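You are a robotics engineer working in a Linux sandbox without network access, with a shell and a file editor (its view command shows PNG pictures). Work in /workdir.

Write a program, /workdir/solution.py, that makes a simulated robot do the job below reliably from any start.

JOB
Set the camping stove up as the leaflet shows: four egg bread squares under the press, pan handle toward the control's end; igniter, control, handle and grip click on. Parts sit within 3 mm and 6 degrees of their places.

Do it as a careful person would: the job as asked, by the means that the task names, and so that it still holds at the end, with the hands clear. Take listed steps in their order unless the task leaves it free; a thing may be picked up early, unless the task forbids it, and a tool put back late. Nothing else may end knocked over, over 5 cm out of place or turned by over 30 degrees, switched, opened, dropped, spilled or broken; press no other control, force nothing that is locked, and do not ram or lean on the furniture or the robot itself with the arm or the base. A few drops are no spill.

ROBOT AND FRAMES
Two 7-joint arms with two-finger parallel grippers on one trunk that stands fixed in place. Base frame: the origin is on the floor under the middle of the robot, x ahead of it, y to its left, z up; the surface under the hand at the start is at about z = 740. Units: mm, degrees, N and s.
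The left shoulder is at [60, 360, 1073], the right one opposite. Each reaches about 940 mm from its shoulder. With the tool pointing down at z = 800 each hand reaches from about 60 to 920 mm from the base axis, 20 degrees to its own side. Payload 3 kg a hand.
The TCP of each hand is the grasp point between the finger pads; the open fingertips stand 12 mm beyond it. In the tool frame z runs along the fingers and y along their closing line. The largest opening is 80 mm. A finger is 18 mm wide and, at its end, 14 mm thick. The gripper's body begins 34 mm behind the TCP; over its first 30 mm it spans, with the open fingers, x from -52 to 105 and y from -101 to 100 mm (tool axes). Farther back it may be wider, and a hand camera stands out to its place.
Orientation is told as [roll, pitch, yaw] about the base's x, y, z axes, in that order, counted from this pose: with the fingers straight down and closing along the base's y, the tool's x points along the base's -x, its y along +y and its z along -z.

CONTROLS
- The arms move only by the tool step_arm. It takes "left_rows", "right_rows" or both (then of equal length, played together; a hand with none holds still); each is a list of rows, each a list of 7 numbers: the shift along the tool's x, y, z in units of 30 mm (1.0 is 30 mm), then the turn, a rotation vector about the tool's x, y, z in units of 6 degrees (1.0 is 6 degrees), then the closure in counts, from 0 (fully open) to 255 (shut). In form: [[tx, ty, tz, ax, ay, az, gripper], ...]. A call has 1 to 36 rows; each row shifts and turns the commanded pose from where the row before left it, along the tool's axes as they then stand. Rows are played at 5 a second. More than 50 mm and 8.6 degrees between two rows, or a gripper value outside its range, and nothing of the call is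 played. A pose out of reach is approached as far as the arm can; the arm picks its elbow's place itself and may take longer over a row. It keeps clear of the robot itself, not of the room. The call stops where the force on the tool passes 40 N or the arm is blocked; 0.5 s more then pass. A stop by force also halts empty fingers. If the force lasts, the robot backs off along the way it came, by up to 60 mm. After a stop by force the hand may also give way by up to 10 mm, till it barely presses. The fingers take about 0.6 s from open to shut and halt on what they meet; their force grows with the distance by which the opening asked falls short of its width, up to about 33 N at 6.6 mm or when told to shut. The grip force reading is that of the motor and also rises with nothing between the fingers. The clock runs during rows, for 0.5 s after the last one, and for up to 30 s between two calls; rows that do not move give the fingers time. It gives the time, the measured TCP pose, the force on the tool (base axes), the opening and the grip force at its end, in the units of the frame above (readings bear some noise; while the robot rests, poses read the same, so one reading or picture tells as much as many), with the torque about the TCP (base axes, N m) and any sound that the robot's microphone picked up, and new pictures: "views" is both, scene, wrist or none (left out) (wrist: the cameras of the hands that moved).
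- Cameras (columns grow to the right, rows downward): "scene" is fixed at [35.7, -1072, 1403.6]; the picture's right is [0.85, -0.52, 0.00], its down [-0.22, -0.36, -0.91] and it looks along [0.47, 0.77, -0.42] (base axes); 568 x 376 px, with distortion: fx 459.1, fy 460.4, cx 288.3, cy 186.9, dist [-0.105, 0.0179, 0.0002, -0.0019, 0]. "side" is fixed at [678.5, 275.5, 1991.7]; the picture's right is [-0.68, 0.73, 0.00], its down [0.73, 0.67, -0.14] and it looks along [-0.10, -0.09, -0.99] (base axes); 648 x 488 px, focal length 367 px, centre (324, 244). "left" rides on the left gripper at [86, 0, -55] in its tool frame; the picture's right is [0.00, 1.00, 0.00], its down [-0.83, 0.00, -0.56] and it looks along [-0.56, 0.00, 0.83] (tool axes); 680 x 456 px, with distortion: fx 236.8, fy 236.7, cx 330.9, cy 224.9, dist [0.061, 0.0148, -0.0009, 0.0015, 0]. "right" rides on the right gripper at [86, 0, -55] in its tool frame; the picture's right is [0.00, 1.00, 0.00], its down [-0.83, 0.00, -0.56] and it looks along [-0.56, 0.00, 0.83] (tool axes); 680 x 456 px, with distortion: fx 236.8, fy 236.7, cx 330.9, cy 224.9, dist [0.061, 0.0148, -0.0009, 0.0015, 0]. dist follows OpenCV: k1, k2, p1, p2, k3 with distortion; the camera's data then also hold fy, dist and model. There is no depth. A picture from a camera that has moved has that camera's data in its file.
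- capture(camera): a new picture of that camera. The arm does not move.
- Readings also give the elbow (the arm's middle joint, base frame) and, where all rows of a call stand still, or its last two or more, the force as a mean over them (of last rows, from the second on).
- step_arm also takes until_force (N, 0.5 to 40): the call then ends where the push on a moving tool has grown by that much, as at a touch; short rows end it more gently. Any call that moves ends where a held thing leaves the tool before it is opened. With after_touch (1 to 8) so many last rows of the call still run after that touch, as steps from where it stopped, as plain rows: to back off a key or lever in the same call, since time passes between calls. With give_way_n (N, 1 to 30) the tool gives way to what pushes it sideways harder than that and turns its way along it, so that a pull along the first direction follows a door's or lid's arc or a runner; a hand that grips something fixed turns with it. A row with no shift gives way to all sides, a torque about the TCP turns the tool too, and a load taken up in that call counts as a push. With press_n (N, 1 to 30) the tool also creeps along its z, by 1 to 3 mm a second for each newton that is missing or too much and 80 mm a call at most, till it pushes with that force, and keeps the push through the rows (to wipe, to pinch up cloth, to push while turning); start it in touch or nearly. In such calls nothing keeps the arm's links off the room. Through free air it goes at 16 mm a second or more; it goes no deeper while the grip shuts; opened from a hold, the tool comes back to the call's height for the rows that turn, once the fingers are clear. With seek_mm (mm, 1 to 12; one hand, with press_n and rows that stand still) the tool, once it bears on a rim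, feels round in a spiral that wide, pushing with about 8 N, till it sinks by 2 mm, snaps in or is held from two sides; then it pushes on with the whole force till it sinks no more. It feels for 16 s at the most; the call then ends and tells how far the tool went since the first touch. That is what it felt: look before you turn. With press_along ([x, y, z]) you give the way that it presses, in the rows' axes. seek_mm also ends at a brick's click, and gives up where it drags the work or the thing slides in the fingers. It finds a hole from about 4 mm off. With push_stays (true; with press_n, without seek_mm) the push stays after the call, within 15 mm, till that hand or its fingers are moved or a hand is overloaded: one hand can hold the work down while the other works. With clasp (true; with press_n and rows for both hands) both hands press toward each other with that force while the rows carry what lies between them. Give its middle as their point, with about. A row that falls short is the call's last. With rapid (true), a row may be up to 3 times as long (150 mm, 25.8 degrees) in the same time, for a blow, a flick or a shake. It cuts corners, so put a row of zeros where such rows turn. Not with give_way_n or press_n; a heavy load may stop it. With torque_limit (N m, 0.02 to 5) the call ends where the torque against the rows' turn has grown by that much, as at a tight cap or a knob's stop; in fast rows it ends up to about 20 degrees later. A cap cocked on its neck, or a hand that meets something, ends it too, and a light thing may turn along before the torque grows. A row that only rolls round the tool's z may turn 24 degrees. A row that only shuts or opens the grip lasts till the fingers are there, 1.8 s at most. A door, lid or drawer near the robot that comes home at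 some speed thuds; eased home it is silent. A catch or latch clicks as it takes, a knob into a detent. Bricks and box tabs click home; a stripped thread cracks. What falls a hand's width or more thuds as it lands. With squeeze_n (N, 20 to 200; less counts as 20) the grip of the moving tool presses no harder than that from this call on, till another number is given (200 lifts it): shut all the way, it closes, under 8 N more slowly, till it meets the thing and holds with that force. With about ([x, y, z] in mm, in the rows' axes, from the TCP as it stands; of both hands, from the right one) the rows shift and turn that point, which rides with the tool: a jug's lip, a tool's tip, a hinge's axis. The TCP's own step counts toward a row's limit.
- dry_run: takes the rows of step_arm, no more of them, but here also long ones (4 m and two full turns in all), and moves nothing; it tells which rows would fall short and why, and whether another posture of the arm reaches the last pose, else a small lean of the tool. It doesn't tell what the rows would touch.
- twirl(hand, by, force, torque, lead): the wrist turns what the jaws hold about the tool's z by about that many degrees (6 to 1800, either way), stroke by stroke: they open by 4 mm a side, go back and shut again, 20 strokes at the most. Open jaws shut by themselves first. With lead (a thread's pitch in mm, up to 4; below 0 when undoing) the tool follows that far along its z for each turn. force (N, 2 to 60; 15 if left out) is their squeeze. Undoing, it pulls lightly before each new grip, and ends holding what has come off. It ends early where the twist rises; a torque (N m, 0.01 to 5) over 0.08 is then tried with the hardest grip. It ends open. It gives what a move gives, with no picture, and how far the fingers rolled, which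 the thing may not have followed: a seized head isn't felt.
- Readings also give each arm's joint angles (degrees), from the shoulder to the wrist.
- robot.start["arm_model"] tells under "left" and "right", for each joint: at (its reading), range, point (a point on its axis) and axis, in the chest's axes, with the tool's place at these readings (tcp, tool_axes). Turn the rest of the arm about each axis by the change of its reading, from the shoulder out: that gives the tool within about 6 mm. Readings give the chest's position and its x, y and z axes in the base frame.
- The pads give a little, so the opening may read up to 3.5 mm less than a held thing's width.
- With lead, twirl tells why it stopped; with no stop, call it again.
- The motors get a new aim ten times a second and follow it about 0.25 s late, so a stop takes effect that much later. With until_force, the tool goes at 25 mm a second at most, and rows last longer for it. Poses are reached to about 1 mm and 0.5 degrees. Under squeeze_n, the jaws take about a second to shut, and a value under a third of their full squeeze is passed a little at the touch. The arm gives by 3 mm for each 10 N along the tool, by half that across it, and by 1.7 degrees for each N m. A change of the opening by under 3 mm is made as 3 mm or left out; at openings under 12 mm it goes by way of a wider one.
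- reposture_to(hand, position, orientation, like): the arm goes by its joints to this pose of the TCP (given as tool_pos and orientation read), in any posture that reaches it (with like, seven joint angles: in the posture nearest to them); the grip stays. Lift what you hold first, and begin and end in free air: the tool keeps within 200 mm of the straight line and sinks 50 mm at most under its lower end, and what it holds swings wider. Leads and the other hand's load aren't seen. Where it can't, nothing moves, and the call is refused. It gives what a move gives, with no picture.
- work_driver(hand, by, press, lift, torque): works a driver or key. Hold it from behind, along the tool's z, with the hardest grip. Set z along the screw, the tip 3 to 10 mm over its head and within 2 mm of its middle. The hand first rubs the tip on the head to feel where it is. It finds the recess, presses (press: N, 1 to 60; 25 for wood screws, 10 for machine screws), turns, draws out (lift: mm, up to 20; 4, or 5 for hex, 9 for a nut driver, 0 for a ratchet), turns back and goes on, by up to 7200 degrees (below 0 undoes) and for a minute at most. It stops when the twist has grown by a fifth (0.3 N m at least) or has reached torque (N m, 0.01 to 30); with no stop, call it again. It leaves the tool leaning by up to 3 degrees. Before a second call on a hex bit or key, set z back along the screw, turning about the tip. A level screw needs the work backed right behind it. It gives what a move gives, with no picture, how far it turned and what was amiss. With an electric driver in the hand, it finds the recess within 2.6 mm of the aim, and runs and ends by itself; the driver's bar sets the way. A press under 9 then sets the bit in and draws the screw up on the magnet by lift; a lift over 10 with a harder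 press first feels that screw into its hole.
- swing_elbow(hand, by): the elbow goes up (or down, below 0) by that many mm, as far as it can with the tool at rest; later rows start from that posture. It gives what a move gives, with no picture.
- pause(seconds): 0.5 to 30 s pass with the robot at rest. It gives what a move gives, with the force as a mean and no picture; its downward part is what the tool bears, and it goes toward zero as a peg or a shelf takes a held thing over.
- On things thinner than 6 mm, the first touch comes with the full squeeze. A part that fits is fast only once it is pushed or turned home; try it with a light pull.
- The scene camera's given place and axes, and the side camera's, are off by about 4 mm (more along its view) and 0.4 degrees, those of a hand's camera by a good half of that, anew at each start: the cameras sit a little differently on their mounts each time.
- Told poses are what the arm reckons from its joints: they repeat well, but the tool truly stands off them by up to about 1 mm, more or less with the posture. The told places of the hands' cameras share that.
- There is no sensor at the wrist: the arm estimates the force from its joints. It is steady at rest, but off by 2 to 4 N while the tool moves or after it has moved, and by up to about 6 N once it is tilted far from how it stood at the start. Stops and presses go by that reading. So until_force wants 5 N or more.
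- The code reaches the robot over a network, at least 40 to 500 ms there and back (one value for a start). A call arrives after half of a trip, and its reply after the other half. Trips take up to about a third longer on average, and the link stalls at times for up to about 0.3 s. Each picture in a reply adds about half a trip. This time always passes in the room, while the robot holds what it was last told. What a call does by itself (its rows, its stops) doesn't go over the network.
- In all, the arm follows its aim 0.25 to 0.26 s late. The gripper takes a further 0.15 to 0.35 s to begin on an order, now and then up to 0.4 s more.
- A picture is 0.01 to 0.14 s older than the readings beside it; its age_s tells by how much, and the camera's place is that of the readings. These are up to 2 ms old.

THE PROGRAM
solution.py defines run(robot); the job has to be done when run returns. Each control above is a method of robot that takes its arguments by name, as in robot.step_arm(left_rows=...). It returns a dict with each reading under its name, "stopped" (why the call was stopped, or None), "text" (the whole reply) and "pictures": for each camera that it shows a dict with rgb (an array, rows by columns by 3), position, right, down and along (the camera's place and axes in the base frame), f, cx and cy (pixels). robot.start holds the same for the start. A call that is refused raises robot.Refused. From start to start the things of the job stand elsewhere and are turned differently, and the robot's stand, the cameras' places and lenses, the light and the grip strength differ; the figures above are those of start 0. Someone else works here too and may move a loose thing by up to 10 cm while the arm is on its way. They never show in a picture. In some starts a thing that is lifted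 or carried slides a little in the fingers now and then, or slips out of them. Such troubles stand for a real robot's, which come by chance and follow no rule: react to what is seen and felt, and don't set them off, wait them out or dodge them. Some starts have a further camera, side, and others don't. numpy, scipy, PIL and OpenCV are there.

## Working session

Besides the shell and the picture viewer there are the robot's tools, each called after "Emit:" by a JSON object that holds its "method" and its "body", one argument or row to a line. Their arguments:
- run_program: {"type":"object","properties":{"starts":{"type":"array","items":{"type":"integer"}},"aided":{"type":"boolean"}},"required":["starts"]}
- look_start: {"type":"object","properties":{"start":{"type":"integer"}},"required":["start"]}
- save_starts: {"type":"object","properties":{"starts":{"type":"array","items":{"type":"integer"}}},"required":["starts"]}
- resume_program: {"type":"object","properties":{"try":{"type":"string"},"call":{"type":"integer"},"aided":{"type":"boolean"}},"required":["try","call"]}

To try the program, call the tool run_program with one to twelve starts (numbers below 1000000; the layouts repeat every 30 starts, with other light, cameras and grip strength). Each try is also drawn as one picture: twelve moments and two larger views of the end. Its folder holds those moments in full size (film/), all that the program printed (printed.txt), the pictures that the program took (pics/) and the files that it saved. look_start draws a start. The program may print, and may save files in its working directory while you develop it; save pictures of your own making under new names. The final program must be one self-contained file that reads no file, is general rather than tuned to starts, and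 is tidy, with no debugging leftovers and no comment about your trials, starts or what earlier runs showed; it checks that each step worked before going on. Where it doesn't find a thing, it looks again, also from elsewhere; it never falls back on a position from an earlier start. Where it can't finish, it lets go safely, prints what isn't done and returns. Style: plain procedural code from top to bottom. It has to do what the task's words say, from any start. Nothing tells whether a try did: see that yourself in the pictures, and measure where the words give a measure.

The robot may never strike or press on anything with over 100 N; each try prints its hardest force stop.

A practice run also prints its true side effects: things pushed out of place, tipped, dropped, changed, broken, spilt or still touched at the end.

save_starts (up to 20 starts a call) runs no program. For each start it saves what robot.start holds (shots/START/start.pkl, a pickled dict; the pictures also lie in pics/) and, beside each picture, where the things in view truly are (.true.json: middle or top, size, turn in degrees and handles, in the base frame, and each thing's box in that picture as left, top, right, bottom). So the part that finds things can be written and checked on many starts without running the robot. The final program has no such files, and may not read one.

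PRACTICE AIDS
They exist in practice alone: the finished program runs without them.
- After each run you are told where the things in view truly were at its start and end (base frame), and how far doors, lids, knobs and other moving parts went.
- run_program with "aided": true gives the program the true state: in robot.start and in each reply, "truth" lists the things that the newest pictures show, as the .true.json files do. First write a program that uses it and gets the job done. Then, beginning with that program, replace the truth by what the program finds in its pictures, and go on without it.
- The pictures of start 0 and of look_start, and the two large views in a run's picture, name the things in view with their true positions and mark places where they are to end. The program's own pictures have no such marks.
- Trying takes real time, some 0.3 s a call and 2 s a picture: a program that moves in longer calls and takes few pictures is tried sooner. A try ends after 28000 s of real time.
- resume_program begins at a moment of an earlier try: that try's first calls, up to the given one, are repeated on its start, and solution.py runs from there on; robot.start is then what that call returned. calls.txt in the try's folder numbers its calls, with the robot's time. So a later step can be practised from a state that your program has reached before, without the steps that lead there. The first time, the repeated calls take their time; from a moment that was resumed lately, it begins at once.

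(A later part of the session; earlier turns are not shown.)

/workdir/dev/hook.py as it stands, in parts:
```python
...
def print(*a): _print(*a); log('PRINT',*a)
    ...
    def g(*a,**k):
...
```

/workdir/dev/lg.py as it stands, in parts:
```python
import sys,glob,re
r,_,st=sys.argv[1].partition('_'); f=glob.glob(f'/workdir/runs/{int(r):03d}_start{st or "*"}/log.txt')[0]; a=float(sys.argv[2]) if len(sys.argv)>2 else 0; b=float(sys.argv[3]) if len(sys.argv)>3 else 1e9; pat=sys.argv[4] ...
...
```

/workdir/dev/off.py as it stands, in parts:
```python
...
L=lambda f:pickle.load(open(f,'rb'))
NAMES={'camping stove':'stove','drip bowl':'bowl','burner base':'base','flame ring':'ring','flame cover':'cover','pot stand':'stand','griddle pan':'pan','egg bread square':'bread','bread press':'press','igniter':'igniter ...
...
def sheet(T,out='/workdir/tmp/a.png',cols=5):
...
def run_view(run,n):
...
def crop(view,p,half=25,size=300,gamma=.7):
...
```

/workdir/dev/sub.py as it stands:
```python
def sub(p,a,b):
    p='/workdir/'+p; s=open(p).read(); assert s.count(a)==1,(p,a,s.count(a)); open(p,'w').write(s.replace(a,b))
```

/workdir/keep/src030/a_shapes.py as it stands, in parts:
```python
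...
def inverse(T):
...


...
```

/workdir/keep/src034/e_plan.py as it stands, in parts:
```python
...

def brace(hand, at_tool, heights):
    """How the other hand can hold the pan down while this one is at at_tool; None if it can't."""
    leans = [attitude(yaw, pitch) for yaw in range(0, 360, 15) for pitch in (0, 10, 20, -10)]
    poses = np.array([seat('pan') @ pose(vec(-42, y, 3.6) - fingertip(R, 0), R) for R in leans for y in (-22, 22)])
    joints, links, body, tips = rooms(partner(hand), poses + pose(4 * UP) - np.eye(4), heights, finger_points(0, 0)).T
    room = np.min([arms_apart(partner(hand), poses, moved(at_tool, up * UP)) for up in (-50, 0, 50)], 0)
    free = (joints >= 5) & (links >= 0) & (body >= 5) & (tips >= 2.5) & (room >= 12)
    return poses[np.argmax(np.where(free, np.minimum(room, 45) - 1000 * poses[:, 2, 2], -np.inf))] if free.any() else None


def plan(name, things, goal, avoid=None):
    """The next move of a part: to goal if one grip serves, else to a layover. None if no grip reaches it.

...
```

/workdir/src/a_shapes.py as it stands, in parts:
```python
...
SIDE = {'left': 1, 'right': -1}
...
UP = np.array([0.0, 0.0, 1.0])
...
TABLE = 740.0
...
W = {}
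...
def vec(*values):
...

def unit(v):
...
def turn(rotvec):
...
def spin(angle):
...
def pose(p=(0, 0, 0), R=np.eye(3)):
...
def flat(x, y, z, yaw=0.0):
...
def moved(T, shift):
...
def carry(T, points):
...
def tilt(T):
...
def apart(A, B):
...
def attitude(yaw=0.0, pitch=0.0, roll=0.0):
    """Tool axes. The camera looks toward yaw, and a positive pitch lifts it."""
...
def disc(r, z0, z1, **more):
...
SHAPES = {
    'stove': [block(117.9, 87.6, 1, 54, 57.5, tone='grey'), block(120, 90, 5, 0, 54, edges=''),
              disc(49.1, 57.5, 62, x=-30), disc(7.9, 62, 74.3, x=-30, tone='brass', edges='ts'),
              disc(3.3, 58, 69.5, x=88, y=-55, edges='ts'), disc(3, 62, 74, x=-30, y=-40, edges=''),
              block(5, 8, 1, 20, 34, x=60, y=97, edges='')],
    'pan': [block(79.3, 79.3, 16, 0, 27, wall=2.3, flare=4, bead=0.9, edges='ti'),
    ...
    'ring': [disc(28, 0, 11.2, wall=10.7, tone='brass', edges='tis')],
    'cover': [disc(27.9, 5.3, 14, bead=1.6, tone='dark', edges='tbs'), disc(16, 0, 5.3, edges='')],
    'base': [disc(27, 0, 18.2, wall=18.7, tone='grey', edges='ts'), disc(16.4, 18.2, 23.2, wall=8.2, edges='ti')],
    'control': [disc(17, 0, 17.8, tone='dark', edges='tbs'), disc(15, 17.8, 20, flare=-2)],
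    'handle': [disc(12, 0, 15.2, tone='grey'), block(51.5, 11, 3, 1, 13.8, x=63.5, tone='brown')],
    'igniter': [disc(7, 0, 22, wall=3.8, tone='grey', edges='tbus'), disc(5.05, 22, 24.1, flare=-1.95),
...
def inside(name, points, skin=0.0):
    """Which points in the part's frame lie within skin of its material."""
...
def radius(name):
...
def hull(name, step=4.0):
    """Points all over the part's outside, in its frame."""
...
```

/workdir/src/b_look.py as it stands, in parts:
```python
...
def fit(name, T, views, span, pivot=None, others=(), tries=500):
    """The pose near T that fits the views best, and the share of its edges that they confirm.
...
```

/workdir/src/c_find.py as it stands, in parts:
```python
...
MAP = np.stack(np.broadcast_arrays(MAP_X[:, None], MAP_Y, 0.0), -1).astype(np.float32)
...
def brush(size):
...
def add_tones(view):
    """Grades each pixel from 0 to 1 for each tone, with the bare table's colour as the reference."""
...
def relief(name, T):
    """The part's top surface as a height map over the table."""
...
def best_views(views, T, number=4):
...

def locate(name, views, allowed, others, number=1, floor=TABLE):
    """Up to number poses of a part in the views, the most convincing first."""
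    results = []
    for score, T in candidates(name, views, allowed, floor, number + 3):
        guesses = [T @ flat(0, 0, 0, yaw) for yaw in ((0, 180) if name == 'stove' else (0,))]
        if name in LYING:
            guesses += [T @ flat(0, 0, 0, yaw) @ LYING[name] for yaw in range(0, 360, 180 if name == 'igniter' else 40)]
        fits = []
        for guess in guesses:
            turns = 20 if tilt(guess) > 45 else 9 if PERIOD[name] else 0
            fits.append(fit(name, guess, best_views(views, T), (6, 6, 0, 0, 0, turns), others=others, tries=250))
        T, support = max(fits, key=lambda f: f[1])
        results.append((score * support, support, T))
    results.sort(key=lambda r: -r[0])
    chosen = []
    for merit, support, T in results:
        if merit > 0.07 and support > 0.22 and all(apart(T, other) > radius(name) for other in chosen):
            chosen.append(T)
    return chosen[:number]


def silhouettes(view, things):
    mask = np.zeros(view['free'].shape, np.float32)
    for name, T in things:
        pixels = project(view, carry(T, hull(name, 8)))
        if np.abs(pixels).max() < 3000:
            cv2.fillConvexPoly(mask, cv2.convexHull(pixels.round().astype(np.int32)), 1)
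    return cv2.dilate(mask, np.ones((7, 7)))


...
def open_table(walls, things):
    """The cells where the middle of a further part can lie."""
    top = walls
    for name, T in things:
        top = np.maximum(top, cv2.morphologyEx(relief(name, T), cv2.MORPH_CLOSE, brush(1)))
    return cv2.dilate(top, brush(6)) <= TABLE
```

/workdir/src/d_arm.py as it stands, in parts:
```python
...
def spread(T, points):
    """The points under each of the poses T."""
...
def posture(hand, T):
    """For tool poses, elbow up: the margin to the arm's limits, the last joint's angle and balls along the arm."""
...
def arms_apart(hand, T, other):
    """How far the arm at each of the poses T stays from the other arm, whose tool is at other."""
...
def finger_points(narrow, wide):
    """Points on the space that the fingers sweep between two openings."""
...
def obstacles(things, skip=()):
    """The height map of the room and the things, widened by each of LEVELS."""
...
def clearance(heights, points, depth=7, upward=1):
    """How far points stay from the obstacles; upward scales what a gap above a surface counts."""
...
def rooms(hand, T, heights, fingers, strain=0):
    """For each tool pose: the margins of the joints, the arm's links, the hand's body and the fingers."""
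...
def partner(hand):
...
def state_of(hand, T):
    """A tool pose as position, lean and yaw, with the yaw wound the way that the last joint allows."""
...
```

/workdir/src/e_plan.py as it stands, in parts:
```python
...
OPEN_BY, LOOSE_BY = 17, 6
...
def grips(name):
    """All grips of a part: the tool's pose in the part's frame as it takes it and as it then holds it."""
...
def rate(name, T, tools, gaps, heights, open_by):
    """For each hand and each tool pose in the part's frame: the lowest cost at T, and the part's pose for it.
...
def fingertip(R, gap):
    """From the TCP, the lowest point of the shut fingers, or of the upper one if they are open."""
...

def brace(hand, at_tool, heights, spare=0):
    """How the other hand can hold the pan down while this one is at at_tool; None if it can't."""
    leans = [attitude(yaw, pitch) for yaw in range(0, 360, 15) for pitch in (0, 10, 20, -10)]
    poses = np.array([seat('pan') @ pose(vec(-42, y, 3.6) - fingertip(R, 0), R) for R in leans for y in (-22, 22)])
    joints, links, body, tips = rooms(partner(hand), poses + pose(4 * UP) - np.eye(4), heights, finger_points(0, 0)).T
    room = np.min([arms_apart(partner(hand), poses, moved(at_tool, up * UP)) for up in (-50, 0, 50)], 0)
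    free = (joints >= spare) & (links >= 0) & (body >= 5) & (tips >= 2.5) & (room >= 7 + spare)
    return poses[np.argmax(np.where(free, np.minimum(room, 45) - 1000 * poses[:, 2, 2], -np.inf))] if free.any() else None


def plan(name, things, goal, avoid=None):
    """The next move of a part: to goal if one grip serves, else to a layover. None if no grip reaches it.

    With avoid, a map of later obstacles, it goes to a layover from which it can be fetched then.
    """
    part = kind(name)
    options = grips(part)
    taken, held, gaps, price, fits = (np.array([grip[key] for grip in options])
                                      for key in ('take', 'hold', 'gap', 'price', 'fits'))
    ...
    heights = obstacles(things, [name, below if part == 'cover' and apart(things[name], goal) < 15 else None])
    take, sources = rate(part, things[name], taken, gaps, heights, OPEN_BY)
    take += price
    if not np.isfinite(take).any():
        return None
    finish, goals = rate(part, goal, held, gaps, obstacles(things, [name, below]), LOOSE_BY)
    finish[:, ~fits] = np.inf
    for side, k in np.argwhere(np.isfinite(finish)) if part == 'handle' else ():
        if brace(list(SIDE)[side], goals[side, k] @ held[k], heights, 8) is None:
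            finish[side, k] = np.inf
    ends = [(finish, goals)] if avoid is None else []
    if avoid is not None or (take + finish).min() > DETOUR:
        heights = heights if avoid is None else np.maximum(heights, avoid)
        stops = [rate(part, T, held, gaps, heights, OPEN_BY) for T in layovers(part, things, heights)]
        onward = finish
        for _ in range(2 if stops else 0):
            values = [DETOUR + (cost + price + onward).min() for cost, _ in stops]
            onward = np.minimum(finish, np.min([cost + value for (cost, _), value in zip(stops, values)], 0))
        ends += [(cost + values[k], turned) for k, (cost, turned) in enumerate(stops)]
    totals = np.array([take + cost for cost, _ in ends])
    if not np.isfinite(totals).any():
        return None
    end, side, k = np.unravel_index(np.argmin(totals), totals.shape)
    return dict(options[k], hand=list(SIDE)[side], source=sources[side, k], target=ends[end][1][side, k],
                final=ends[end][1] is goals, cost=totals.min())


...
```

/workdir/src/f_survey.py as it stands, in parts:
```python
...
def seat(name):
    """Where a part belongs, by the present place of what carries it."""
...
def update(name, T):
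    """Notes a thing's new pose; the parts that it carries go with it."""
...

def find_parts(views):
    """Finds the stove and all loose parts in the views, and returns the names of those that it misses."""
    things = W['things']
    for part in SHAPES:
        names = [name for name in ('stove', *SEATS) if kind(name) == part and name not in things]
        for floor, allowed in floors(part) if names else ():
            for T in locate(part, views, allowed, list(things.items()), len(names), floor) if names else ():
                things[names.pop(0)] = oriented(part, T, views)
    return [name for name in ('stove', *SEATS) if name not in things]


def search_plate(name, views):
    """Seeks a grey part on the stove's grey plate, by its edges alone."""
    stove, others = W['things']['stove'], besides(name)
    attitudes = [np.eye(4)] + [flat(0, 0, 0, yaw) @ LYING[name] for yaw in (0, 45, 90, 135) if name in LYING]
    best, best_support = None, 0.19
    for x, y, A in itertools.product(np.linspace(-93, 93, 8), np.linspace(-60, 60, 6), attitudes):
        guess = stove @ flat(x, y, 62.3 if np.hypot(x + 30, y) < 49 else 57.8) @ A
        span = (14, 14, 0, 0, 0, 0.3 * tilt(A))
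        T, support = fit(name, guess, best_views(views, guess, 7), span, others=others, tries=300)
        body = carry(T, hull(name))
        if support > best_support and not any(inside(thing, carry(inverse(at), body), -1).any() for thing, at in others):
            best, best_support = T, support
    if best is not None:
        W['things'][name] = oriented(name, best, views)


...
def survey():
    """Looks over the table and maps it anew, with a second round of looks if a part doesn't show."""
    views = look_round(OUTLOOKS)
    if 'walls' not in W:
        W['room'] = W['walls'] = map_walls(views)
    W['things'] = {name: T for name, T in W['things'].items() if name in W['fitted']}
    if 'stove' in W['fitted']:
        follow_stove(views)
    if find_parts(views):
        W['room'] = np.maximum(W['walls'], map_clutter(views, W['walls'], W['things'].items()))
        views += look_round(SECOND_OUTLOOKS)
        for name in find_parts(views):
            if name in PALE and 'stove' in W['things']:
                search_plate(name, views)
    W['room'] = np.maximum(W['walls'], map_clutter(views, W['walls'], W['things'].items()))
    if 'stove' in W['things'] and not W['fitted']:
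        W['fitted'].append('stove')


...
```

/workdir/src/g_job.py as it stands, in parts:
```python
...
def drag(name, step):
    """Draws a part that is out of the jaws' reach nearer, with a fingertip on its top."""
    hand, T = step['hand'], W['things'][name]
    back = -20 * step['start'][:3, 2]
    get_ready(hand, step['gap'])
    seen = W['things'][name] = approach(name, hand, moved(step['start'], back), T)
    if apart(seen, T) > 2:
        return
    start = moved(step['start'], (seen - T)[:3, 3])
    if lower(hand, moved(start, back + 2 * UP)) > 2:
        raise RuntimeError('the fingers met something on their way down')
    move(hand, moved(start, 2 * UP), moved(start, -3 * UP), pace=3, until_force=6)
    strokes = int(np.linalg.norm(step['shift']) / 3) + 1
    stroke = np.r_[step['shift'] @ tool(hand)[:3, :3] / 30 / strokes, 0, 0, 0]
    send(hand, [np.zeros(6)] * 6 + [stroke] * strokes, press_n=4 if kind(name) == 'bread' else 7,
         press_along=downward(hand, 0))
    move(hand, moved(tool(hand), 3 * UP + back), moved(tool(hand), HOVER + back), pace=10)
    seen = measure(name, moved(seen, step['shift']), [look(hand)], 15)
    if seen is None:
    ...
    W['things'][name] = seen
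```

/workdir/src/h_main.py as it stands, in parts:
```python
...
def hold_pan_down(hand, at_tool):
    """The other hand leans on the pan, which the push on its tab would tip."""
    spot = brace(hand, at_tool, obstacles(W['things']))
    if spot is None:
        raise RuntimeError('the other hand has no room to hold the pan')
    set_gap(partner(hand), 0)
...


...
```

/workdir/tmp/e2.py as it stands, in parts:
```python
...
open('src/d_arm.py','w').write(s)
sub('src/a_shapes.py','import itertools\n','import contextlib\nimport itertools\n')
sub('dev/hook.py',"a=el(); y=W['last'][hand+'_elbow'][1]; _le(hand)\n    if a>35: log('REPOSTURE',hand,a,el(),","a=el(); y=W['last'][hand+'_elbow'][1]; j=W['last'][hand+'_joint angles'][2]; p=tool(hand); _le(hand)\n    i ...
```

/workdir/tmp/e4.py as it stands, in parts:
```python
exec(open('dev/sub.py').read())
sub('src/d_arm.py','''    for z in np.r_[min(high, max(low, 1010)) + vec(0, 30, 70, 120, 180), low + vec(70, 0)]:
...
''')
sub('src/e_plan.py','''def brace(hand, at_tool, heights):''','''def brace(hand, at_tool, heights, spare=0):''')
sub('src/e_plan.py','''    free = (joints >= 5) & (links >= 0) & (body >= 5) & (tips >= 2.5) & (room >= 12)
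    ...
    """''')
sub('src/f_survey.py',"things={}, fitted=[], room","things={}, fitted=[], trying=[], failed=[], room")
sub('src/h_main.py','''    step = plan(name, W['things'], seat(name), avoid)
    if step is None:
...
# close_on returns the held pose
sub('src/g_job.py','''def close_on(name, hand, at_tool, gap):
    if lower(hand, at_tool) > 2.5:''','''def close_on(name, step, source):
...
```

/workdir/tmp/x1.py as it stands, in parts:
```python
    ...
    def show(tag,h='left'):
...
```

```bash
cd /workdir && python3 dev/lg.py 037_15 170 260 SURVEY x | cut -c1-400; cat > tmp/y3.py <<'EOF'
exec(open('/workdir/dev/off.py').read())
w=L(sorted(glob.glob('runs/037_start15/w*.pkl'))[1]); T=w['things']['igniter']; print(T[:3,3],tilt(T))
V=[run_view('037_15',n) for n in range(18,25)]
B=best_views(V,T); S=[crop(v,T[:3,3],60,250) for v in B[:3]]
T2=flat(695,53,798); S+=[crop(v,T2[:3,3],60,250) for v in best_views(V,T2)[:3]]
sheet(S,cols=6)
print(fit('igniter',T,B,(2,2,0,0,0,3))[1], fit('igniter',T2,best_views(V,T2),(2,2,0,0,0,0),others=[('stove',w['things']['stove'])])[1])
EOF
python3 tmp/y3.py;  python3 dev/lg.py 037_17 0 420 'PRINT|PLAN|DRAG|fit ign|press_n' | cut -c1-170
```

```text
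175.8 SURVEY missing [] stove [635. -40.]; pan [546. 219.]; bowl [610 425.]; press [908. 205.]; stand [827. 417.]; bread 1 [800 -177.]; bread 2 [790 19.]; bread 3 [779. -57.]; bread 4 [757. 142.]; grip [724. -2
229.8 SURVEY missing [] stove [634. -40.]; pan [546. 219.]; bowl [610 425.]; press [908. 204.]; stand [827. 416.]; bread 1 [800 -177.]; bread 2 [790 19.]; bread 3 [779. -57.]; bread 4 [756. 142.]; grip [724. -2
[850.93 108.08 747.  ] 89.99999999999999
0.30836131588397114 0.33588796023759165
30.6 PLAN igniter None
30.6 DRAG igniter right [884.6 -188.2 768.2 2.8 -14.7 184.] [-89.1 12.7 0]
60.3 fit igniter v [8] s=0.41 d [0.9 -1. 0] [0 0 -2.9] | err [-0.1 -0.9] z 7.0 yaw 0.0 90
74.4 r 36 {press_n: 7} [800.8 -178.0 754.1] F [5.8 -1.8 6.8] gap 0.0 26.3 el10
76.8 fit igniter v [9] s=0.04 d [15. -14.5 0] [0 0 6.8] | err [-93.8 -15.] z 8.0 yaw 0.0 90
76.8 PRINT igniter: it did not follow the fingers
120.3 PLAN igniter None
120.3 DRAG igniter right [888. -182.6 763.1 3.9 -19.6 80] [-89.3 11.5 0]
143.9 fit igniter v [17] s=0.51 d [-0.9 -1.2 0] [0 0 3.4] | err [-0.6 -2.] z 8.0 yaw 0.0 90
158.1 r 36 {press_n: 7} [801.2 -174.2 760.0] F [5.4 0.3 5.8] gap 19.5 0.1 el26
160.5 fit igniter v [18] s=0.08 d [3.5 -13.2 0] [0 0 0.8] | err [-78.1 -3.7] z 10.0 yaw 0.0 90
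160.5 PRINT igniter: it did not follow the fingers
201.9 PLAN igniter None
201.9 DRAG igniter right [880.7 -183.1 763.7 3. -14.7 -96.] [-89.3 11.6 0]
225.7 fit igniter v [26] s=0.25 d [-0.7 -0.5 0] [0 0 2.2] | err [-0.3 -0.2] z 10.0 yaw 0.0 90
239.8 r 36 {press_n: 7} [795.0 -172.5 758.1] F [6.3 -2.5 5.9] gap 18.6 0.0 el7
242.2 fit igniter v [27] s=0.06 d [-1.9 3.5 0] [0 0 -5.5] | err [-70.6 8.7] z 10.0 yaw 0.0 90
242.2 PRINT igniter: it did not follow the fingers
287.5 PLAN igniter None
287.5 DRAG igniter right [877.8 -183.2 767.8 3.2 -14.7 16.] [-89.2 11.7 0]
310.5 fit igniter v [35] s=0.39 d [-1.1 -1.6 0] [0 0 2.3] | err [-0.4 -1.3] z 10.0 yaw 0.0 90
324.3 r 36 {press_n: 7} [791.2 -173.8 754.0] F [5.4 -1.5 6.1] gap 0.0 25.2 el2
326.6 fit igniter v [36] s=0.04 d [8.2 -12.8 0] [0 0 2.1] | err [-80.9 -2.3] z 10.0 yaw 0.0 90
326.6 PRINT igniter: it did not follow the fingers
367.6 PLAN igniter None
367.6 DRAG igniter right [875.3 -183.2 767.8 3.2 -14.7 16.] [-89.2 11.8 0]
390.9 fit igniter v [44] s=0.41 d [-0.4 -1.9 0] [0 0 1.] | err [-0.3 -1.5] z 10.0 yaw 0.0 90
404.7 r 36 {press_n: 7} [790.6 -173.3 754.0] F [6.4 -1.9 6.3] gap 0.0 26.2 el5
407.1 fit igniter v [45] s=0.05 d [4.5 14.7 0] [0 0 -3.8] | err [-70.8 20.8] z 8.0 yaw 0.0 90
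407.1 PRINT igniter: it did not follow the fingers
```

View /workdir/tmp/a.png

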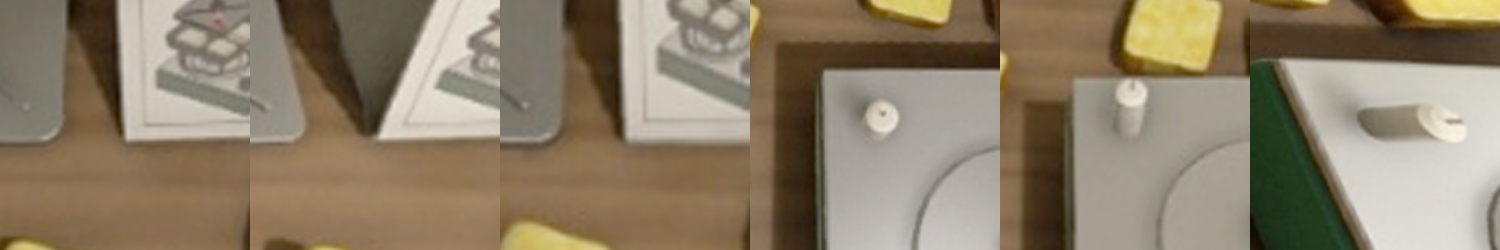

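```bash
cd /workdir
cat > tmp/b5.py <<'EOF'
exec(open('/workdir/dev/off.py').read())
w=L(sorted(glob.glob('runs/037_start5/w*.pkl'))[1]); W.update(w); W['failed']=[]
th=W['things']; heights=obstacles(th,['handle']); goal=seat('handle'); print(goal[:3,3],W['fitted'])
opts=grips('handle'); held=np.array([g['hold'] for g in opts]); gaps=np.array([g['gap'] for g in opts]); fits=np.array([g['fits'] for g in opts])
fin,goals=rate('handle',goal,held,gaps,heights,LOOSE_BY); fin[:,~fits]=np.inf
for side,k in np.argwhere(np.isfinite(fin)):
    hand=list(SIDE)[side]; at=goals[side,k]@held[k]
    leans=[attitude(yaw,pitch,roll) for yaw in range(0,360,15) for pitch in (0,10,20,30,-10,-20) for roll in (0,-15,15)]
    spots=[(-42,-22),(-42,22),(-45,-45),(-45,45)]
    poses=np.array([seat('pan')@pose(vec(x,y,3.6)-fingertip(R,0),R) for R in leans for x,y in spots])
    t0=time.time()
    j,l,b,t=rooms(partner(hand),poses+pose(4*UP)-np.eye(4),heights,finger_points(0,0)).T
    room=np.min([arms_apart(partner(hand),poses,moved(at,up*UP)) for up in (-50,0,50)],0)
    free=(j>=5)&(l>=0)&(b>=5)&(t>=2.5); r=np.where(free,room,-99).reshape(24,6,3,4)
    print(hand,round(fin[side,k],1),state_of(hand,at)[3:],'old',r[:,[0,1,2,4],0,:2].max().round(),'pitch',r[:,:,0,:2].max().round(),'spots',r[:,[0,1,2,4],0].max().round(),'roll',r[:,[0,1,2,4],:,:2].max().round(),'all',r.max().round(),round(time.time()-t0,1))
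EOF
python3 tmp/b5.py
```

```text
[457.79  83.71 871.6 ] ['stove', 'igniter', 'control', 'bowl', 'base', 'ring', 'cover', 'stand', 'pan']
left 1.3 [   0.    -0.  -193.8] old -30.0 pitch -11.0 spots -11.0 roll -16.0 all 8.0 0.2
left 1.8 [  -1.19   -4.86 -193.8 ] old -24.0 pitch -3.0 spots -10.0 roll -8.0 all 14.0 0.2
left 3.7 [  -2.39   -9.71 -193.8 ] old -20.0 pitch 0.0 spots -5.0 roll 1.0 all 20.0 0.2
left 0.8 [   2.39    9.71 -193.8 ] old -35.0 pitch -21.0 spots -25.0 roll -25.0 all -0.0 0.2
left 0.7 [   4.06   16.51 -193.8 ] old -45.0 pitch -28.0 spots -26.0 roll -42.0 all -0.0 0.2
left 1.3 [  0.   -0.  -13.8] old -2.0 pitch 25.0 spots 9.0 roll 15.0 all 43.0 0.2
left 1.0 [  1.19   4.86 -13.8 ] old -17.0 pitch 14.0 spots -4.0 roll -4.0 all 35.0 0.2
left 0.8 [  2.39   9.71 -13.8 ] old -34.0 pitch -1.0 spots -18.0 roll -22.0 all 24.0 0.2
left 0.7 [  3.58  14.57 -13.8 ] old -44.0 pitch -15.0 spots -26.0 roll -37.0 all 11.0 0.2
left 0.7 [  4.77  19.42 -13.8 ] old -46.0 pitch -29.0 spots -30.0 roll -46.0 all -1.0 0.2
left 3.7 [ -2.39  -9.71 -13.8 ] old 15.0 pitch 40.0 spots 25.0 roll 33.0 all 55.0 0.2
right 0.9 [  0.   -0.  166.2] old -34.0 pitch -13.0 spots -29.0 roll -21.0 all 4.0 0.2
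right 1.0 [ -1.19  -4.86 166.2 ] old -33.0 pitch -11.0 spots -25.0 roll -17.0 all 9.0 0.2
right 1.1 [ -2.39  -9.71 166.2 ] old -21.0 pitch -7.0 spots -19.0 roll -12.0 all 14.0 0.2
right 1.2 [ -3.58 -14.57 166.2 ] old -15.0 pitch 3.0 spots -7.0 roll -7.0 all 19.0 0.2
right 1.2 [ -4.77 -19.42 166.2 ] old -8.0 pitch 7.0 spots -4.0 roll -1.0 all 28.0 0.2
right 0.8 [  2.39   9.71 166.2 ] old -49.0 pitch -27.0 spots -44.0 roll -37.0 all -2.0 0.2
right 0.7 [  4.06  16.51 166.2 ] old -59.0 pitch -38.0 spots -57.0 roll -47.0 all -8.0 0.2
right 0.9 [  0.   -0.  -13.8] old -24.0 pitch 1.0 spots -6.0 roll -12.0 all 21.0 0.2
right 0.8 [  1.19   4.86 -13.8 ] old -31.0 pitch -4.0 spots -16.0 roll -20.0 all 16.0 0.2
right 0.8 [  2.39   9.71 -13.8 ] old -39.0 pitch -11.0 spots -29.0 roll -30.0 all 14.0 0.2
right 0.7 [  3.58  14.57 -13.8 ] old -54.0 pitch -23.0 spots -49.0 roll -43.0 all 3.0 0.2
right 0.7 [  4.77  19.42 -13.8 ] old -66.0 pitch -36.0 spots -66.0 roll -56.0 all -13.0 0.2
right 1.1 [ -2.39  -9.71 -13.8 ] old -14.0 pitch 4.0 spots 1.0 roll -8.0 all 24.0 0.2
right 1.2 [ -4.06 -16.51 -13.8 ] old -12.0 pitch 9.0 spots 3.0 roll -4.0 all 32.0 0.2
```

```bash
cd /workdir && cat > tmp/e.py <<'EOF'
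exec(open('dev/sub.py').read())
s=open('src/e_plan.py').read()
a=s.index('def brace'); b=s.index('def plan(')
s=s[:a]+'''def brace(hand, at_tool, heights):
    """How the other hand can hold the pan down while this one is at at_tool, and the room between the arms."""
    leans = [attitude(*lean) for lean in itertools.product(range(0, 360, 15), (0, 10, 20, 30, -10, -20), (0, -15, 15))]
    poses = np.array([seat('pan') @ pose(vec(-43, y, 3.6) - fingertip(R, 0), R) for R in leans for y in (-22, 22, -44, 44)])
    joints, links, body, tips = rooms(partner(hand), poses + pose(4 * UP) - np.eye(4), heights, finger_points(0, 0)).T
    room = np.min([arms_apart(partner(hand), poses, moved(at_tool, up * UP)) for up in (-50, 0, 50)], 0)
    room[(joints < 5) | (links < 0) | (body < 6) | (tips < 5)] = -np.inf
    best = np.argmax(np.minimum(room, 30) - 150 * poses[:, 2, 2])
    return poses[best], room[best]


'''+s[b:]
open('src/e_plan.py','w').write(s)
sub('src/e_plan.py','''        if brace(list(SIDE)[side], goals[side, k] @ held[k], heights, 8) is None:
            finish[side, k] = np.inf
''','''        room = brace(list(SIDE)[side], goals[side, k] @ held[k], heights)[1]
        finish[side, k] += 60 / min(room - 7, 20) - 3 if room > 8 else np.inf
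''')
sub('src/h_main.py','''    spot = brace(hand, at_tool, obstacles(W['things']))
    if spot is None:
''','''    spot, room = brace(hand, at_tool, obstacles(W['things']))
    if room < 7:
''')
# a part that some grip reaches is never dragged
sub('src/e_plan.py','''    if not np.isfinite(totals).any():
        return None
''','''    if not np.isfinite(totals).any():
        return None
''')
EOF
python3 tmp/e.py; grep -n "plan(\|plan_drag(" src/*.py
```

```text
src/e_plan.py:130:def plan(name, things, goal, avoid=None):
src/e_plan.py:167:def plan_drag(name, things):
src/h_main.py:72:    step = plan(name, W['things'], aim)
src/h_main.py:197:    steps = [plan(other, things, seat(name)) for other in loose]
src/h_main.py:222:    step = plan(name, W['things'], seat(name), avoid)
src/h_main.py:224:        step = plan_drag(name, W['things']) if W['things'][name][2, 3] < TABLE + 20 else None
src/h_main.py:243:            step = plan(name, later, seat(name))
```

```bash
cd /workdir && cat > tmp/e.py <<'EOF'
exec(open('dev/sub.py').read())
s=open('src/e_plan.py').read()
a=s.index('def plan_drag')
s=s[:a]+'''def purchases(name, T, way):
    """Points at which a fingertip can draw a part along way, each with its merit.

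    The farther behind the part's middle it bears, the less it can tip it. A lying part
    would roll from under it, and is better raked with the fingertip on the table.
    """
    top = relief(name, T)
    crest = top > top.max() - 2.5
    inner = cv2.erode(np.uint8(crest), brush(5)) > 0
    spots = np.dstack([MAP[..., :2], top])[inner if inner.any() else crest]
    middle = spots.mean(0)
    depth, aside = (spots - middle) @ -way, np.abs(np.cross(spots - middle, way)[:, 2])
    found = [(spots[np.argmin(np.abs(depth - np.quantile(depth, share)) + 0.3 * aside)], 16 * share)
             for share in (0.85, 0.7, 0.5, 0.3, 0.1)]
    if tilt(T) > 45:
        rear = ((carry(T, hull(name)) - middle) @ -way).max()
        found += [(np.r_[(middle - (rear + gap) * way)[:2], TABLE + 2], 30 - gap / 2) for gap in (4, 8, 13, 19)]
    return found


def plan_drag(name, things):
    """For a part that no grip reaches: how a fingertip can draw it nearer. None if it can't."""
    T, heights = things[name], obstacles(things, [name])
    outside = carry(T, hull(name))
    middle, outside = outside.mean(0), outside[outside[:, 2] > TABLE + 4]
    inward = (vec(450, 0.7 * middle[1], 0) - middle) * [1, 1, 0]
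    if outside[:, 2].min() > TABLE + 20 or np.linalg.norm(inward) < 100:
        return None
    best = dict(merit=-np.inf)
    for hand, bearing, gap in itertools.product(SIDE, (0, -25, 25, -60, 60), (0, 20, 27, 32)):
        way = spin(bearing) @ unit(inward)
        shifts = np.arange(0, 91, 10)[:, None] * way
        shifts = shifts[np.cumprod(clearance(heights, outside + shifts[:, None], 4).min(1) >= 0) > 0]
        axis = np.cross(unit((middle - W['shoulder'][hand]) * [1, 1, 0]), UP)
        leans = np.array([pose(-fingertip(R, gap), R) for angle in (0, 15, 20, 24, 28, 32, 36) for yaw in range(0, 360, 8)
                          for R in [turn(axis * angle) @ attitude(yaw)]])
        fingers = finger_points(gap, gap)
        for spot, worth in purchases(name, T, way):
            poses = leans + pose(spot) - np.eye(4)
            poses = poses[posture(hand, poses)[0] >= 0]
            points = spread(poses, fingers)
            raking = spot[2] < TABLE + 4
            low = raking | (points[..., 2] < spot[2] - 2)
            poses = poses[~(inside(name, carry(inverse(T), points), 2) & low).any(1)]
            strokes = np.zeros(len(poses), int)
            for k, shift in enumerate(shifts):
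                going = np.flatnonzero(strokes == k)
                joints, links, body, tips = rooms(hand, poses[going] + pose(shift) - np.eye(4), heights, fingers).T
                strokes[going[(joints >= 0) & (links >= 0) & (body >= 4) & (tips >= 2.5)]] += 1
            askew = np.abs(way @ poses[:, :3, :2]).min(1)
            merit = strokes + worth + 5 * poses[:, 2, 2] ** 2 - abs(bearing) / 20 - gap / 20 - 15 * raking * askew
            for k in np.flatnonzero(strokes > 2):
                if merit[k] > best['merit']:
                    best = dict(merit=merit[k], hand=hand, gap=gap, start=poses[k], shift=shifts[strokes[k] - 1])
    return best if 'hand' in best else None
'''
open('src/e_plan.py','w').write(s)
sub('src/h_main.py',"step = plan_drag(name, W['things']) if W['things'][name][2, 3] < TABLE + 20 else None","step = plan_drag(name, W['things'])")
sub('src/g_job.py','nearer, with a fingertip on its top."""','nearer, with a fingertip."""')
EOF
python3 tmp/e.py
cat > tmp/b17.py <<'EOF'
exec(open('/workdir/dev/off.py').read())
for run,names in (('037_start17',['igniter']),('032_start0',['grip']),('034_start9',['cover'])):
    w=L(sorted(glob.glob(f'runs/{run}/w*.pkl'))[0]); W.update(w); W['failed']=[]
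    for n in names:
        t0=time.time(); r=plan_drag(n,W['things']); print(run,n,W['things'][n][:3,3],r and (r['hand'],r['gap'],state_of(r['hand'],r['start']),r['shift'],r['merit']),round(time.time()-t0,1))
w=L(sorted(glob.glob('runs/037_start5/w*.pkl'))[1]); W.update(w); t0=time.time(); r=plan('handle',W['things'],seat('handle')); print(r['hand'],r['cost'],r['final'],state_of(r['hand'],r['target']@r['hold']),time.time()-t0)
EOF
python3 tmp/b17.py; python3 dev/lg.py 032_0 0 400 DRAG;  python3 dev/lg.py 034_9 0 600 DRAG
```

```text
037_start17 igniter [ 879.68 -191.22  747.  ] ('right', 0, array([ 900.59, -196.4 ,  759.31,    4.45,  -23.58,  -88.  ]), array([-49.49,   7.15,   0.  ]), np.float64(33.32576528777339)) 5.4
032_start0 grip [ 931.9  -267.45  740.  ] ('right', 32, array([ 922.27, -279.52,  770.72,    2.54,  -23.87,  -80.  ]), array([-78.91,  13.14,   0.  ]), np.float64(25.172826515898922)) 3.1
034_start9 cover [ 788.75 -261.53  740.  ] ('right', 0, array([ 800., -270.,  766.,    0.,   -0.,   -0.]), array([-70.88,  55.46,   0.  ]), np.float64(27.35)) 5.3
198.5 DRAG grip right [922.3 -279.5 770.7 2.5 -23.9 -80] [-78.9 13.1 0]Traceback (most recent call last):
  File "/workdir/tmp/b17.py", line 6, in <module>
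    w=L(sorted(glob.glob('runs/037_start5/w*.pkl'))[1]); W.update(w); t0=time.time(); r=plan('handle',W['things'],seat('handle')); print(r['hand'],r['cost'],r['final'],state_of(r['hand'],r['target']@r['hold']),time.time()-t0)
                                                                                                                                         ~^^^^^^^^
TypeError: 'NoneType' object is not subscriptable
```

```bash
cd /workdir && cat > tmp/b5.py <<'EOF'
exec(open('/workdir/dev/off.py').read())
for k in (0,1):
    w=L(sorted(glob.glob('runs/037_start5/w*.pkl'))[k]); W.update(w); W['failed']=[]
    th=W['things']; heights=obstacles(th,['handle']); goal=seat('handle'); print(goal[:3,3],th['handle'][:3,3],W['fitted'])
    opts=grips('handle'); held=np.array([g['hold'] for g in opts]); gaps=np.array([g['gap'] for g in opts]); fits=np.array([g['fits'] for g in opts])
    print('takes',np.isfinite(rate('handle',th['handle'],held,gaps,heights,OPEN_BY)[0]).sum(1))
    fin,goals=rate('handle',goal,held,gaps,heights,LOOSE_BY); fin[:,~fits]=np.inf
    print([(side,round(brace(list(SIDE)[side],goals[side,k]@held[k],heights)[1])) for side,k in np.argwhere(np.isfinite(fin))])
    t0=time.time(); r=plan('handle',W['things'],seat('handle')); print(r and (r['hand'],r['cost'],r['final'],state_of(r['hand'],r['target']@r['hold'])),time.time()-t0)
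EOF
python3 tmp/b5.py | sed 's/np.int64//g'
```

```text
[457.82  82.5  871.6 ] [ 787.6 -139.4  740. ] ['stove']
takes [ 54 147]
[((0), -3), ((0), 3), ((0), 12), ((0), -11), ((0), -4), ((0), 30), ((0), 31), ((0), 20), ((0), 7), ((0), -5), ((0), 31), ((1), 1), ((1), 6), ((1), 2), ((1), 7), ((1), 24), ((1), -3), ((1), -9), ((1), 19), ((1), 13), ((1), 13), ((1), 0), ((1), -16), ((1), 24), ((1), 31)]
('right', np.float64(2.43757383416183), True, array([457.32,  82.62, 886.98,  -2.4 ,  -9.71, -13.86])) 6.441648483276367
[457.79  83.71 871.6 ] [1038.52 -308.78  740.  ] ['stove', 'igniter', 'control', 'bowl', 'base', 'ring', 'cover', 'stand', 'pan']
takes [0 0]
[((0), -2), ((0), 5), ((0), 14), ((0), -10), ((0), -2), ((0), 31), ((0), 32), ((0), 22), ((0), 9), ((0), -3), ((0), 31), ((1), 2), ((1), 7), ((1), 3), ((1), 7), ((1), 26), ((1), -4), ((1), -9), ((1), 18), ((1), 13), ((1), 12), ((1), 1), ((1), -15), ((1), 23), ((1), 31)]
None 0.05469965934753418
```

```bash
cd /workdir && cat > tmp/s1.py <<'EOF'
exec(open('/workdir/dev/off.py').read())
import re
src=open('src/c_find.py').read(); a=src.index('def locate'); b=src.index('def silhouettes')
exec(src[a:b].replace("    chosen = []\n","    chosen = []; RES.append((name,floor,results))\n"))
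out=[]
for d in sorted(glob.glob('runs/03[1-7]*')):
    ws=sorted(glob.glob(d+'/w*.pkl'))
    if '036' in d or '033' in d: continue
    for wf in ws[:3]:
        n=int(wf[-7:-4]); w=L(wf); W.update(w); run=d[5:].replace('_start','_')
        V=[run_view(run,k) for k in range(n-6,n+1)]
        if abs(V[0]['tool'][0,3]-560)>5 or abs(V[0]['tool'][1,3]-330)>5: V=[run_view(run,k) for k in range(n-12,n-5)]
        if not V[0]['truth']: continue
        for v in V: add_tones(v)
        tr=[t for v in V for t in (v['truth']['things'] if isinstance(v['truth'],dict) else v['truth']) if t['name'] in NAMES]
        W['things']={k:T for k,T in w['things'].items() if k in w['fitted'] and wf!=ws[0]}; W['fitted']=list(W['things']); RES=[]
        find_parts(V)
        for name,floor,res in RES:
            for merit,sup,T in res:
                m=carry(T,vec(*{'stove':(0,7,0),'pan':(16.5,0,0),'handle':(51.5,0,0),'igniter':(0,0,12),'grip':(0,0,13)}.get(name,(0,0,0))))
                dist=min([np.linalg.norm(m[:2]-t['centre'][:2]) for t in tr if NAMES[t['name']]==name] or [999])
                out.append((name,run,n,merit,sup,dist,m[:2].round()))
pickle.dump(out,open('tmp/s1.pkl','wb'))
for name in SHAPES:
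    best={}
    for o in out:
        if o[0]==name and o[5]<7: key=(o[1],o[2],tuple((o[6]/40).round())); best[key]=max(best.get(key,(0,0)),(round(o[3],2),round(o[4],2)))
    t=sorted(best.values())[:5]; f=sorted([(round(o[3],2),round(o[4],2),o[6]) for o in out if o[0]==name and o[5]>radius(name)+10],key=lambda x:-x[0])[:4]
    print(name,'true',' '.join(f'{a}/{b}' for a,b in t),'med',np.median([a for a,b in best.values()]).round(2),'| false',' '.join(f'{a}/{b}@{c[0]:.0f},{c[1]:.0f}' for a,b,c in f))
EOF
time python3 tmp/s1.py
```

```text
stove true 0.550000011920929/0.65 0.5600000023841858/0.63 0.5600000023841858/0.64 0.5699999928474426/0.63 0.5699999928474426/0.65 med 0.58 | false 0.019999999552965164/0.05@622,626 0.019999999552965164/0.07@630,630 0.019999999552965164/0.06@644,627 0.019999999552965164/0.04@643,630
pan true 0.3499999940395355/0.62 0.3799999952316284/0.62 0.41999998688697815/0.68 0.41999998688697815/0.68 0.41999998688697815/0.68 med 0.46 | false 
bowl true 0.6000000238418579/0.77 0.6000000238418579/0.77 0.6000000238418579/0.77 0.6399999856948853/0.75 0.6600000262260437/0.76 med 0.68 | false 0.03999999910593033/0.09@872,220 0.03999999910593033/0.09@870,210 0.03999999910593033/0.09@870,209 0.03999999910593033/0.11@912,270
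press true 0.5199999809265137/0.55 0.5199999809265137/0.55 0.5199999809265137/0.55 0.5199999809265137/0.56 0.5199999809265137/0.57 med 0.57 | false 0.11999999731779099/0.2@602,-350 0.11999999731779099/0.21@601,-350 0.10999999940395355/0.19@601,-349 0.10999999940395355/0.19@601,-349
stand true 0.07999999821186066/0.48 0.09000000357627869/0.49 0.09000000357627869/0.52 0.14000000059604645/0.52 0.14000000059604645/0.52 med 0.2 | false 0.05000000074505806/0.29@568,533 0.03999999910593033/0.26@567,535 0.03999999910593033/0.26@567,534 0.029999999329447746/0.14@994,518
bread true 0.10000000149011612/0.2 0.15000000596046448/0.31 0.17000000178813934/0.35 0.44999998807907104/0.63 0.46000000834465027/0.58 med 0.63 | false 
grip true 0.03999999910593033/0.12 0.03999999910593033/0.15 0.05000000074505806/0.19 0.07999999821186066/0.22 0.12999999523162842/0.44 med 0.39 | false 
ring true 0.15000000596046448/0.67 0.20999999344348907/0.7 0.23000000417232513/0.67 0.33000001311302185/0.64 0.4099999964237213/0.65 med 0.62 | false 0.05000000074505806/0.24@764,-471 0.05000000074505806/0.23@764,-470 0.05000000074505806/0.28@766,-420 0.05000000074505806/0.25@764,-471
cover true 0.09000000357627869/0.21 0.10999999940395355/0.26 0.11999999731779099/0.28 0.36000001430511475/0.39 0.36000001430511475/0.39 med 0.39 | false 0.25999999046325684/0.46@398,-212 0.25/0.53@470,-185 0.25/0.51@470,-185 0.25/0.43@398,-211
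base true 0.46000000834465027/0.57 0.5/0.61 0.5/0.62 0.5099999904632568/0.62 0.5199999809265137/0.54 med 0.58 | false 0.17000000178813934/0.27@704,-400 0.17000000178813934/0.27@704,-400 0.17000000178813934/0.27@704,-399 0.1599999964237213/0.37@394,-51
control true 0.2199999988079071/0.45 0.25999999046325684/0.34 0.27000001072883606/0.34 0.27000001072883606/0.35 0.28999999165534973/0.35 med 0.33 | false 0.09000000357627869/0.2@1000,567 0.07000000029802322/0.18@1000,567 0.07000000029802322/0.16@1046,213 0.05999999865889549/0.15@1043,268
handle true 0.3400000035762787/0.4 0.3400000035762787/0.48 0.3400000035762787/0.5 0.3499999940395355/0.43 0.3499999940395355/0.47 med 0.4 | false 0.10000000149011612/0.25@1033,323 0.10000000149011612/0.22@1031,323 0.09000000357627869/0.28@802,-511 0.07999999821186066/0.19@1030,315
igniter true 0.2800000011920929/0.32 0.28999999165534973/0.34 0.3199999928474426/0.33 0.3199999928474426/0.34 0.3199999928474426/0.34 med 0.36 | false 0.17000000178813934/0.32@1048,539 0.15000000596046448/0.3@852,96 0.15000000596046448/0.3@852,96 0.15000000596046448/0.28@1047,537
real	8m0.746s
user	7m59.563s
sys	0m2.722s
```

```bash
cd /workdir && cat > tmp/s2.py <<'EOF'
exec(open('/workdir/dev/off.py').read())
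out=L('tmp/s1.pkl'); seen=set()
for o in out:
    if o[0]=='cover' and o[5]>38 and o[3]>.15 and (o[1],o[2]) not in seen:
        seen.add((o[1],o[2])); print(o[1],o[2],[(round(float(p[3]),2),round(p[4],2),round(p[5]),p[6].tolist()) for p in out if p[:3]==o[:3]][:3], 'control',[p[6].tolist() for p in out if p[0]=='control' and p[1:3]==o[1:3]][:1])
for name in SHAPES:
    top={}
    for o in out:
        if o[0]==name: top.setdefault(o[1:3],[]).append(o)
    if name=='bread': continue
    low=sorted((float(v[0][3]),v[0][4],v[0][5],k) for k,v in top.items())[:3]; print(name,[(round(a,2),round(b,2),round(c),k) for a,b,c,k in low])
EOF
python3 tmp/s2.py | cut -c1-250
```

```text
031_2 7 [(0.36, 0.39, 1, [721.0, -201.0]), (0.25, 0.53, 252, [470.0, -185.0]), (0.12, 0.3, 7, [715.0, -201.0])] control [[932.0, -282.0]]
031_2 23 [(0.39, 0.42, 1, [721.0, -201.0]), (0.25, 0.51, 252, [470.0, -185.0]), (0.13, 0.33, 7, [715.0, -201.0])] control [[933.0, -282.0]]
032_7 7 [(0.44, 0.47, 1, [736.0, -277.0]), (0.25, 0.43, 346, [398.0, -211.0]), (0.08, 0.2, 9, [737.0, -267.0])] control [[794.0, -163.0]]
032_7 27 [(0.46, 0.49, 1, [736.0, -277.0]), (0.25, 0.43, 345, [398.0, -211.0]), (0.08, 0.21, 7, [730.0, -276.0])] control [[794.0, -163.0]]
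032_7 46 [(0.46, 0.49, 1, [737.0, -277.0]), (0.26, 0.46, 345, [398.0, -212.0]), (0.09, 0.23, 7, [738.0, -282.0])] control []
034_7 7 [(0.47, 0.5, 1, [736.0, -276.0]), (0.25, 0.43, 345, [398.0, -211.0]), (0.08, 0.2, 9, [738.0, -267.0])] control [[794.0, -163.0]]
034_9 7 [(0.39, 0.43, 1, [789.0, -261.0]), (0.24, 0.46, 409, [385.0, -198.0]), (0.11, 0.25, 8, [781.0, -261.0])] control [[401.0, -108.0]]
stove [(0.55, 0.65, 2, ('035_11', 7)), (0.56, 0.63, 1, ('035_13', 7)), (0.56, 0.64, 1, ('037_16', 7))]
pan [(0.35, 0.62, 1, ('035_12', 7)), (0.38, 0.62, 1, ('031_10', 7)), (0.42, 0.68, 0, ('034_8', 7))]
bowl [(0.6, 0.77, 1, ('032_5', 7)), (0.6, 0.77, 1, ('034_5', 7)), (0.6, 0.77, 1, ('037_5', 7))]
press [(0.52, 0.56, 1, ('037_15', 24)), (0.52, 0.55, 2, ('032_7', 27)), (0.52, 0.55, 2, ('034_7', 73))]
stand [(0.08, 0.48, 2, ('037_5', 7)), (0.09, 0.52, 2, ('034_5', 7)), (0.09, 0.49, 2, ('032_5', 7))]
grip [(0.25, 0.32, 2, ('032_0', 7)), (0.32, 0.36, 1, ('031_2', 7)), (0.34, 0.38, 2, ('034_7', 7))]
ring [(0.15, 0.67, 1, ('035_13', 7)), (0.21, 0.7, 1, ('031_10', 7)), (0.23, 0.67, 1, ('031_3', 7))]
cover [(0.36, 0.42, 2, ('032_4', 7)), (0.36, 0.39, 1, ('037_17', 16)), (0.36, 0.42, 1, ('031_4', 41))]
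base [(0.46, 0.57, 2, ('034_7', 7)), (0.5, 0.62, 2, ('032_7', 27)), (0.5, 0.61, 2, ('032_7', 7))]
control [(0.22, 0.45, 1, ('035_13', 7)), (0.26, 0.34, 1, ('031_2', 7)), (0.27, 0.34, 0, ('031_2', 23))]
handle [(0.08, 0.2, 704, ('037_5', 88)), (0.08, 0.18, 701, ('037_5', 95)), (0.34, 0.4, 2, ('031_10', 7))]
igniter [(0.08, 0.18, 295, ('031_4', 28)), (0.08, 0.18, 508, ('035_14', 28)), (0.09, 0.19, 304, ('031_4', 41))]
```

```bash
cd /workdir && cat > tmp/e.py <<'EOF'
exec(open('dev/sub.py').read())
sub('src/c_find.py','''def locate(name, views, allowed, others, number=1, floor=TABLE):
    """Up to number poses of a part in the views, the most convincing first."""''','''def locate(name, views, allowed, others, number=1, floor=TABLE, sure=True):
    """Up to number poses of a part in the views, the most convincing first; with sure, only plain ones."""''')
sub('src/c_find.py','''        if merit > 0.07 and support > 0.22 and all(apart(T, other) > radius(name) for other in chosen):
''','''        plain = merit > 0.2 or support > 0.42 or not sure
        if plain and merit > 0.06 and support > 0.22 and all(apart(T, other) > radius(name) for other in chosen):
''')
sub('src/c_find.py',"cv2.MORPH_CLOSE, brush(1)))","cv2.MORPH_CLOSE, brush(20)))")
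sub('src/a_shapes.py','''    'cover': [disc(27.9, 5.3, 14, bead=1.6, tone='dark', edges='tbs'), disc(16, 0, 5.3, edges='')],
    'base': [disc(27, 0, 18.2, wall=18.7, tone='grey', edges='ts'), disc(16.4, 18.2, 23.2, wall=8.2, edges='ti')],
''','''    'base': [disc(27, 0, 18.2, wall=18.7, tone='grey', edges='ts'), disc(16.4, 18.2, 23.2, wall=8.2, edges='ti')],
    'cover': [disc(27.9, 5.3, 14, bead=1.6, tone='dark', edges='tbs'), disc(16, 0, 5.3, edges='')],
''')
sub('src/f_survey.py','def find_parts(views):','def find_parts(views, sure=True):')
sub('src/f_survey.py','len(names), floor) if names','len(names), floor, sure) if names')
sub('src/f_survey.py','''                search_plate(name, views)
''','''                search_plate(name, views)
        find_parts(views, sure=False)
''')
sub('src/f_survey.py',"if a part doesn't show.","if a part doesn't show plainly.")
EOF
python3 tmp/e.py; cat > tmp/s3.py <<'EOF'
exec(open('/workdir/dev/off.py').read())
w=L(sorted(glob.glob('runs/037_start15/w*.pkl'))[1]); W.update(w)
V=[run_view('037_15',n) for n in range(18,25)]
for v in V: add_tones(v)
W['things']={'stove':w['things']['stove']}; print(find_parts(V)); t0=time.time(); search_plate('igniter',V); print(W['things'].get('igniter'),time.time()-t0)
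EOF
python3 tmp/s3.py
```

```text
['igniter']
[[ -0.     1.     0.   694.73]
 [ -1.    -0.     0.    52.07]
 [  0.     0.     1.   797.8 ]
 [  0.     0.     0.     1.  ]] 30.388447046279907
```

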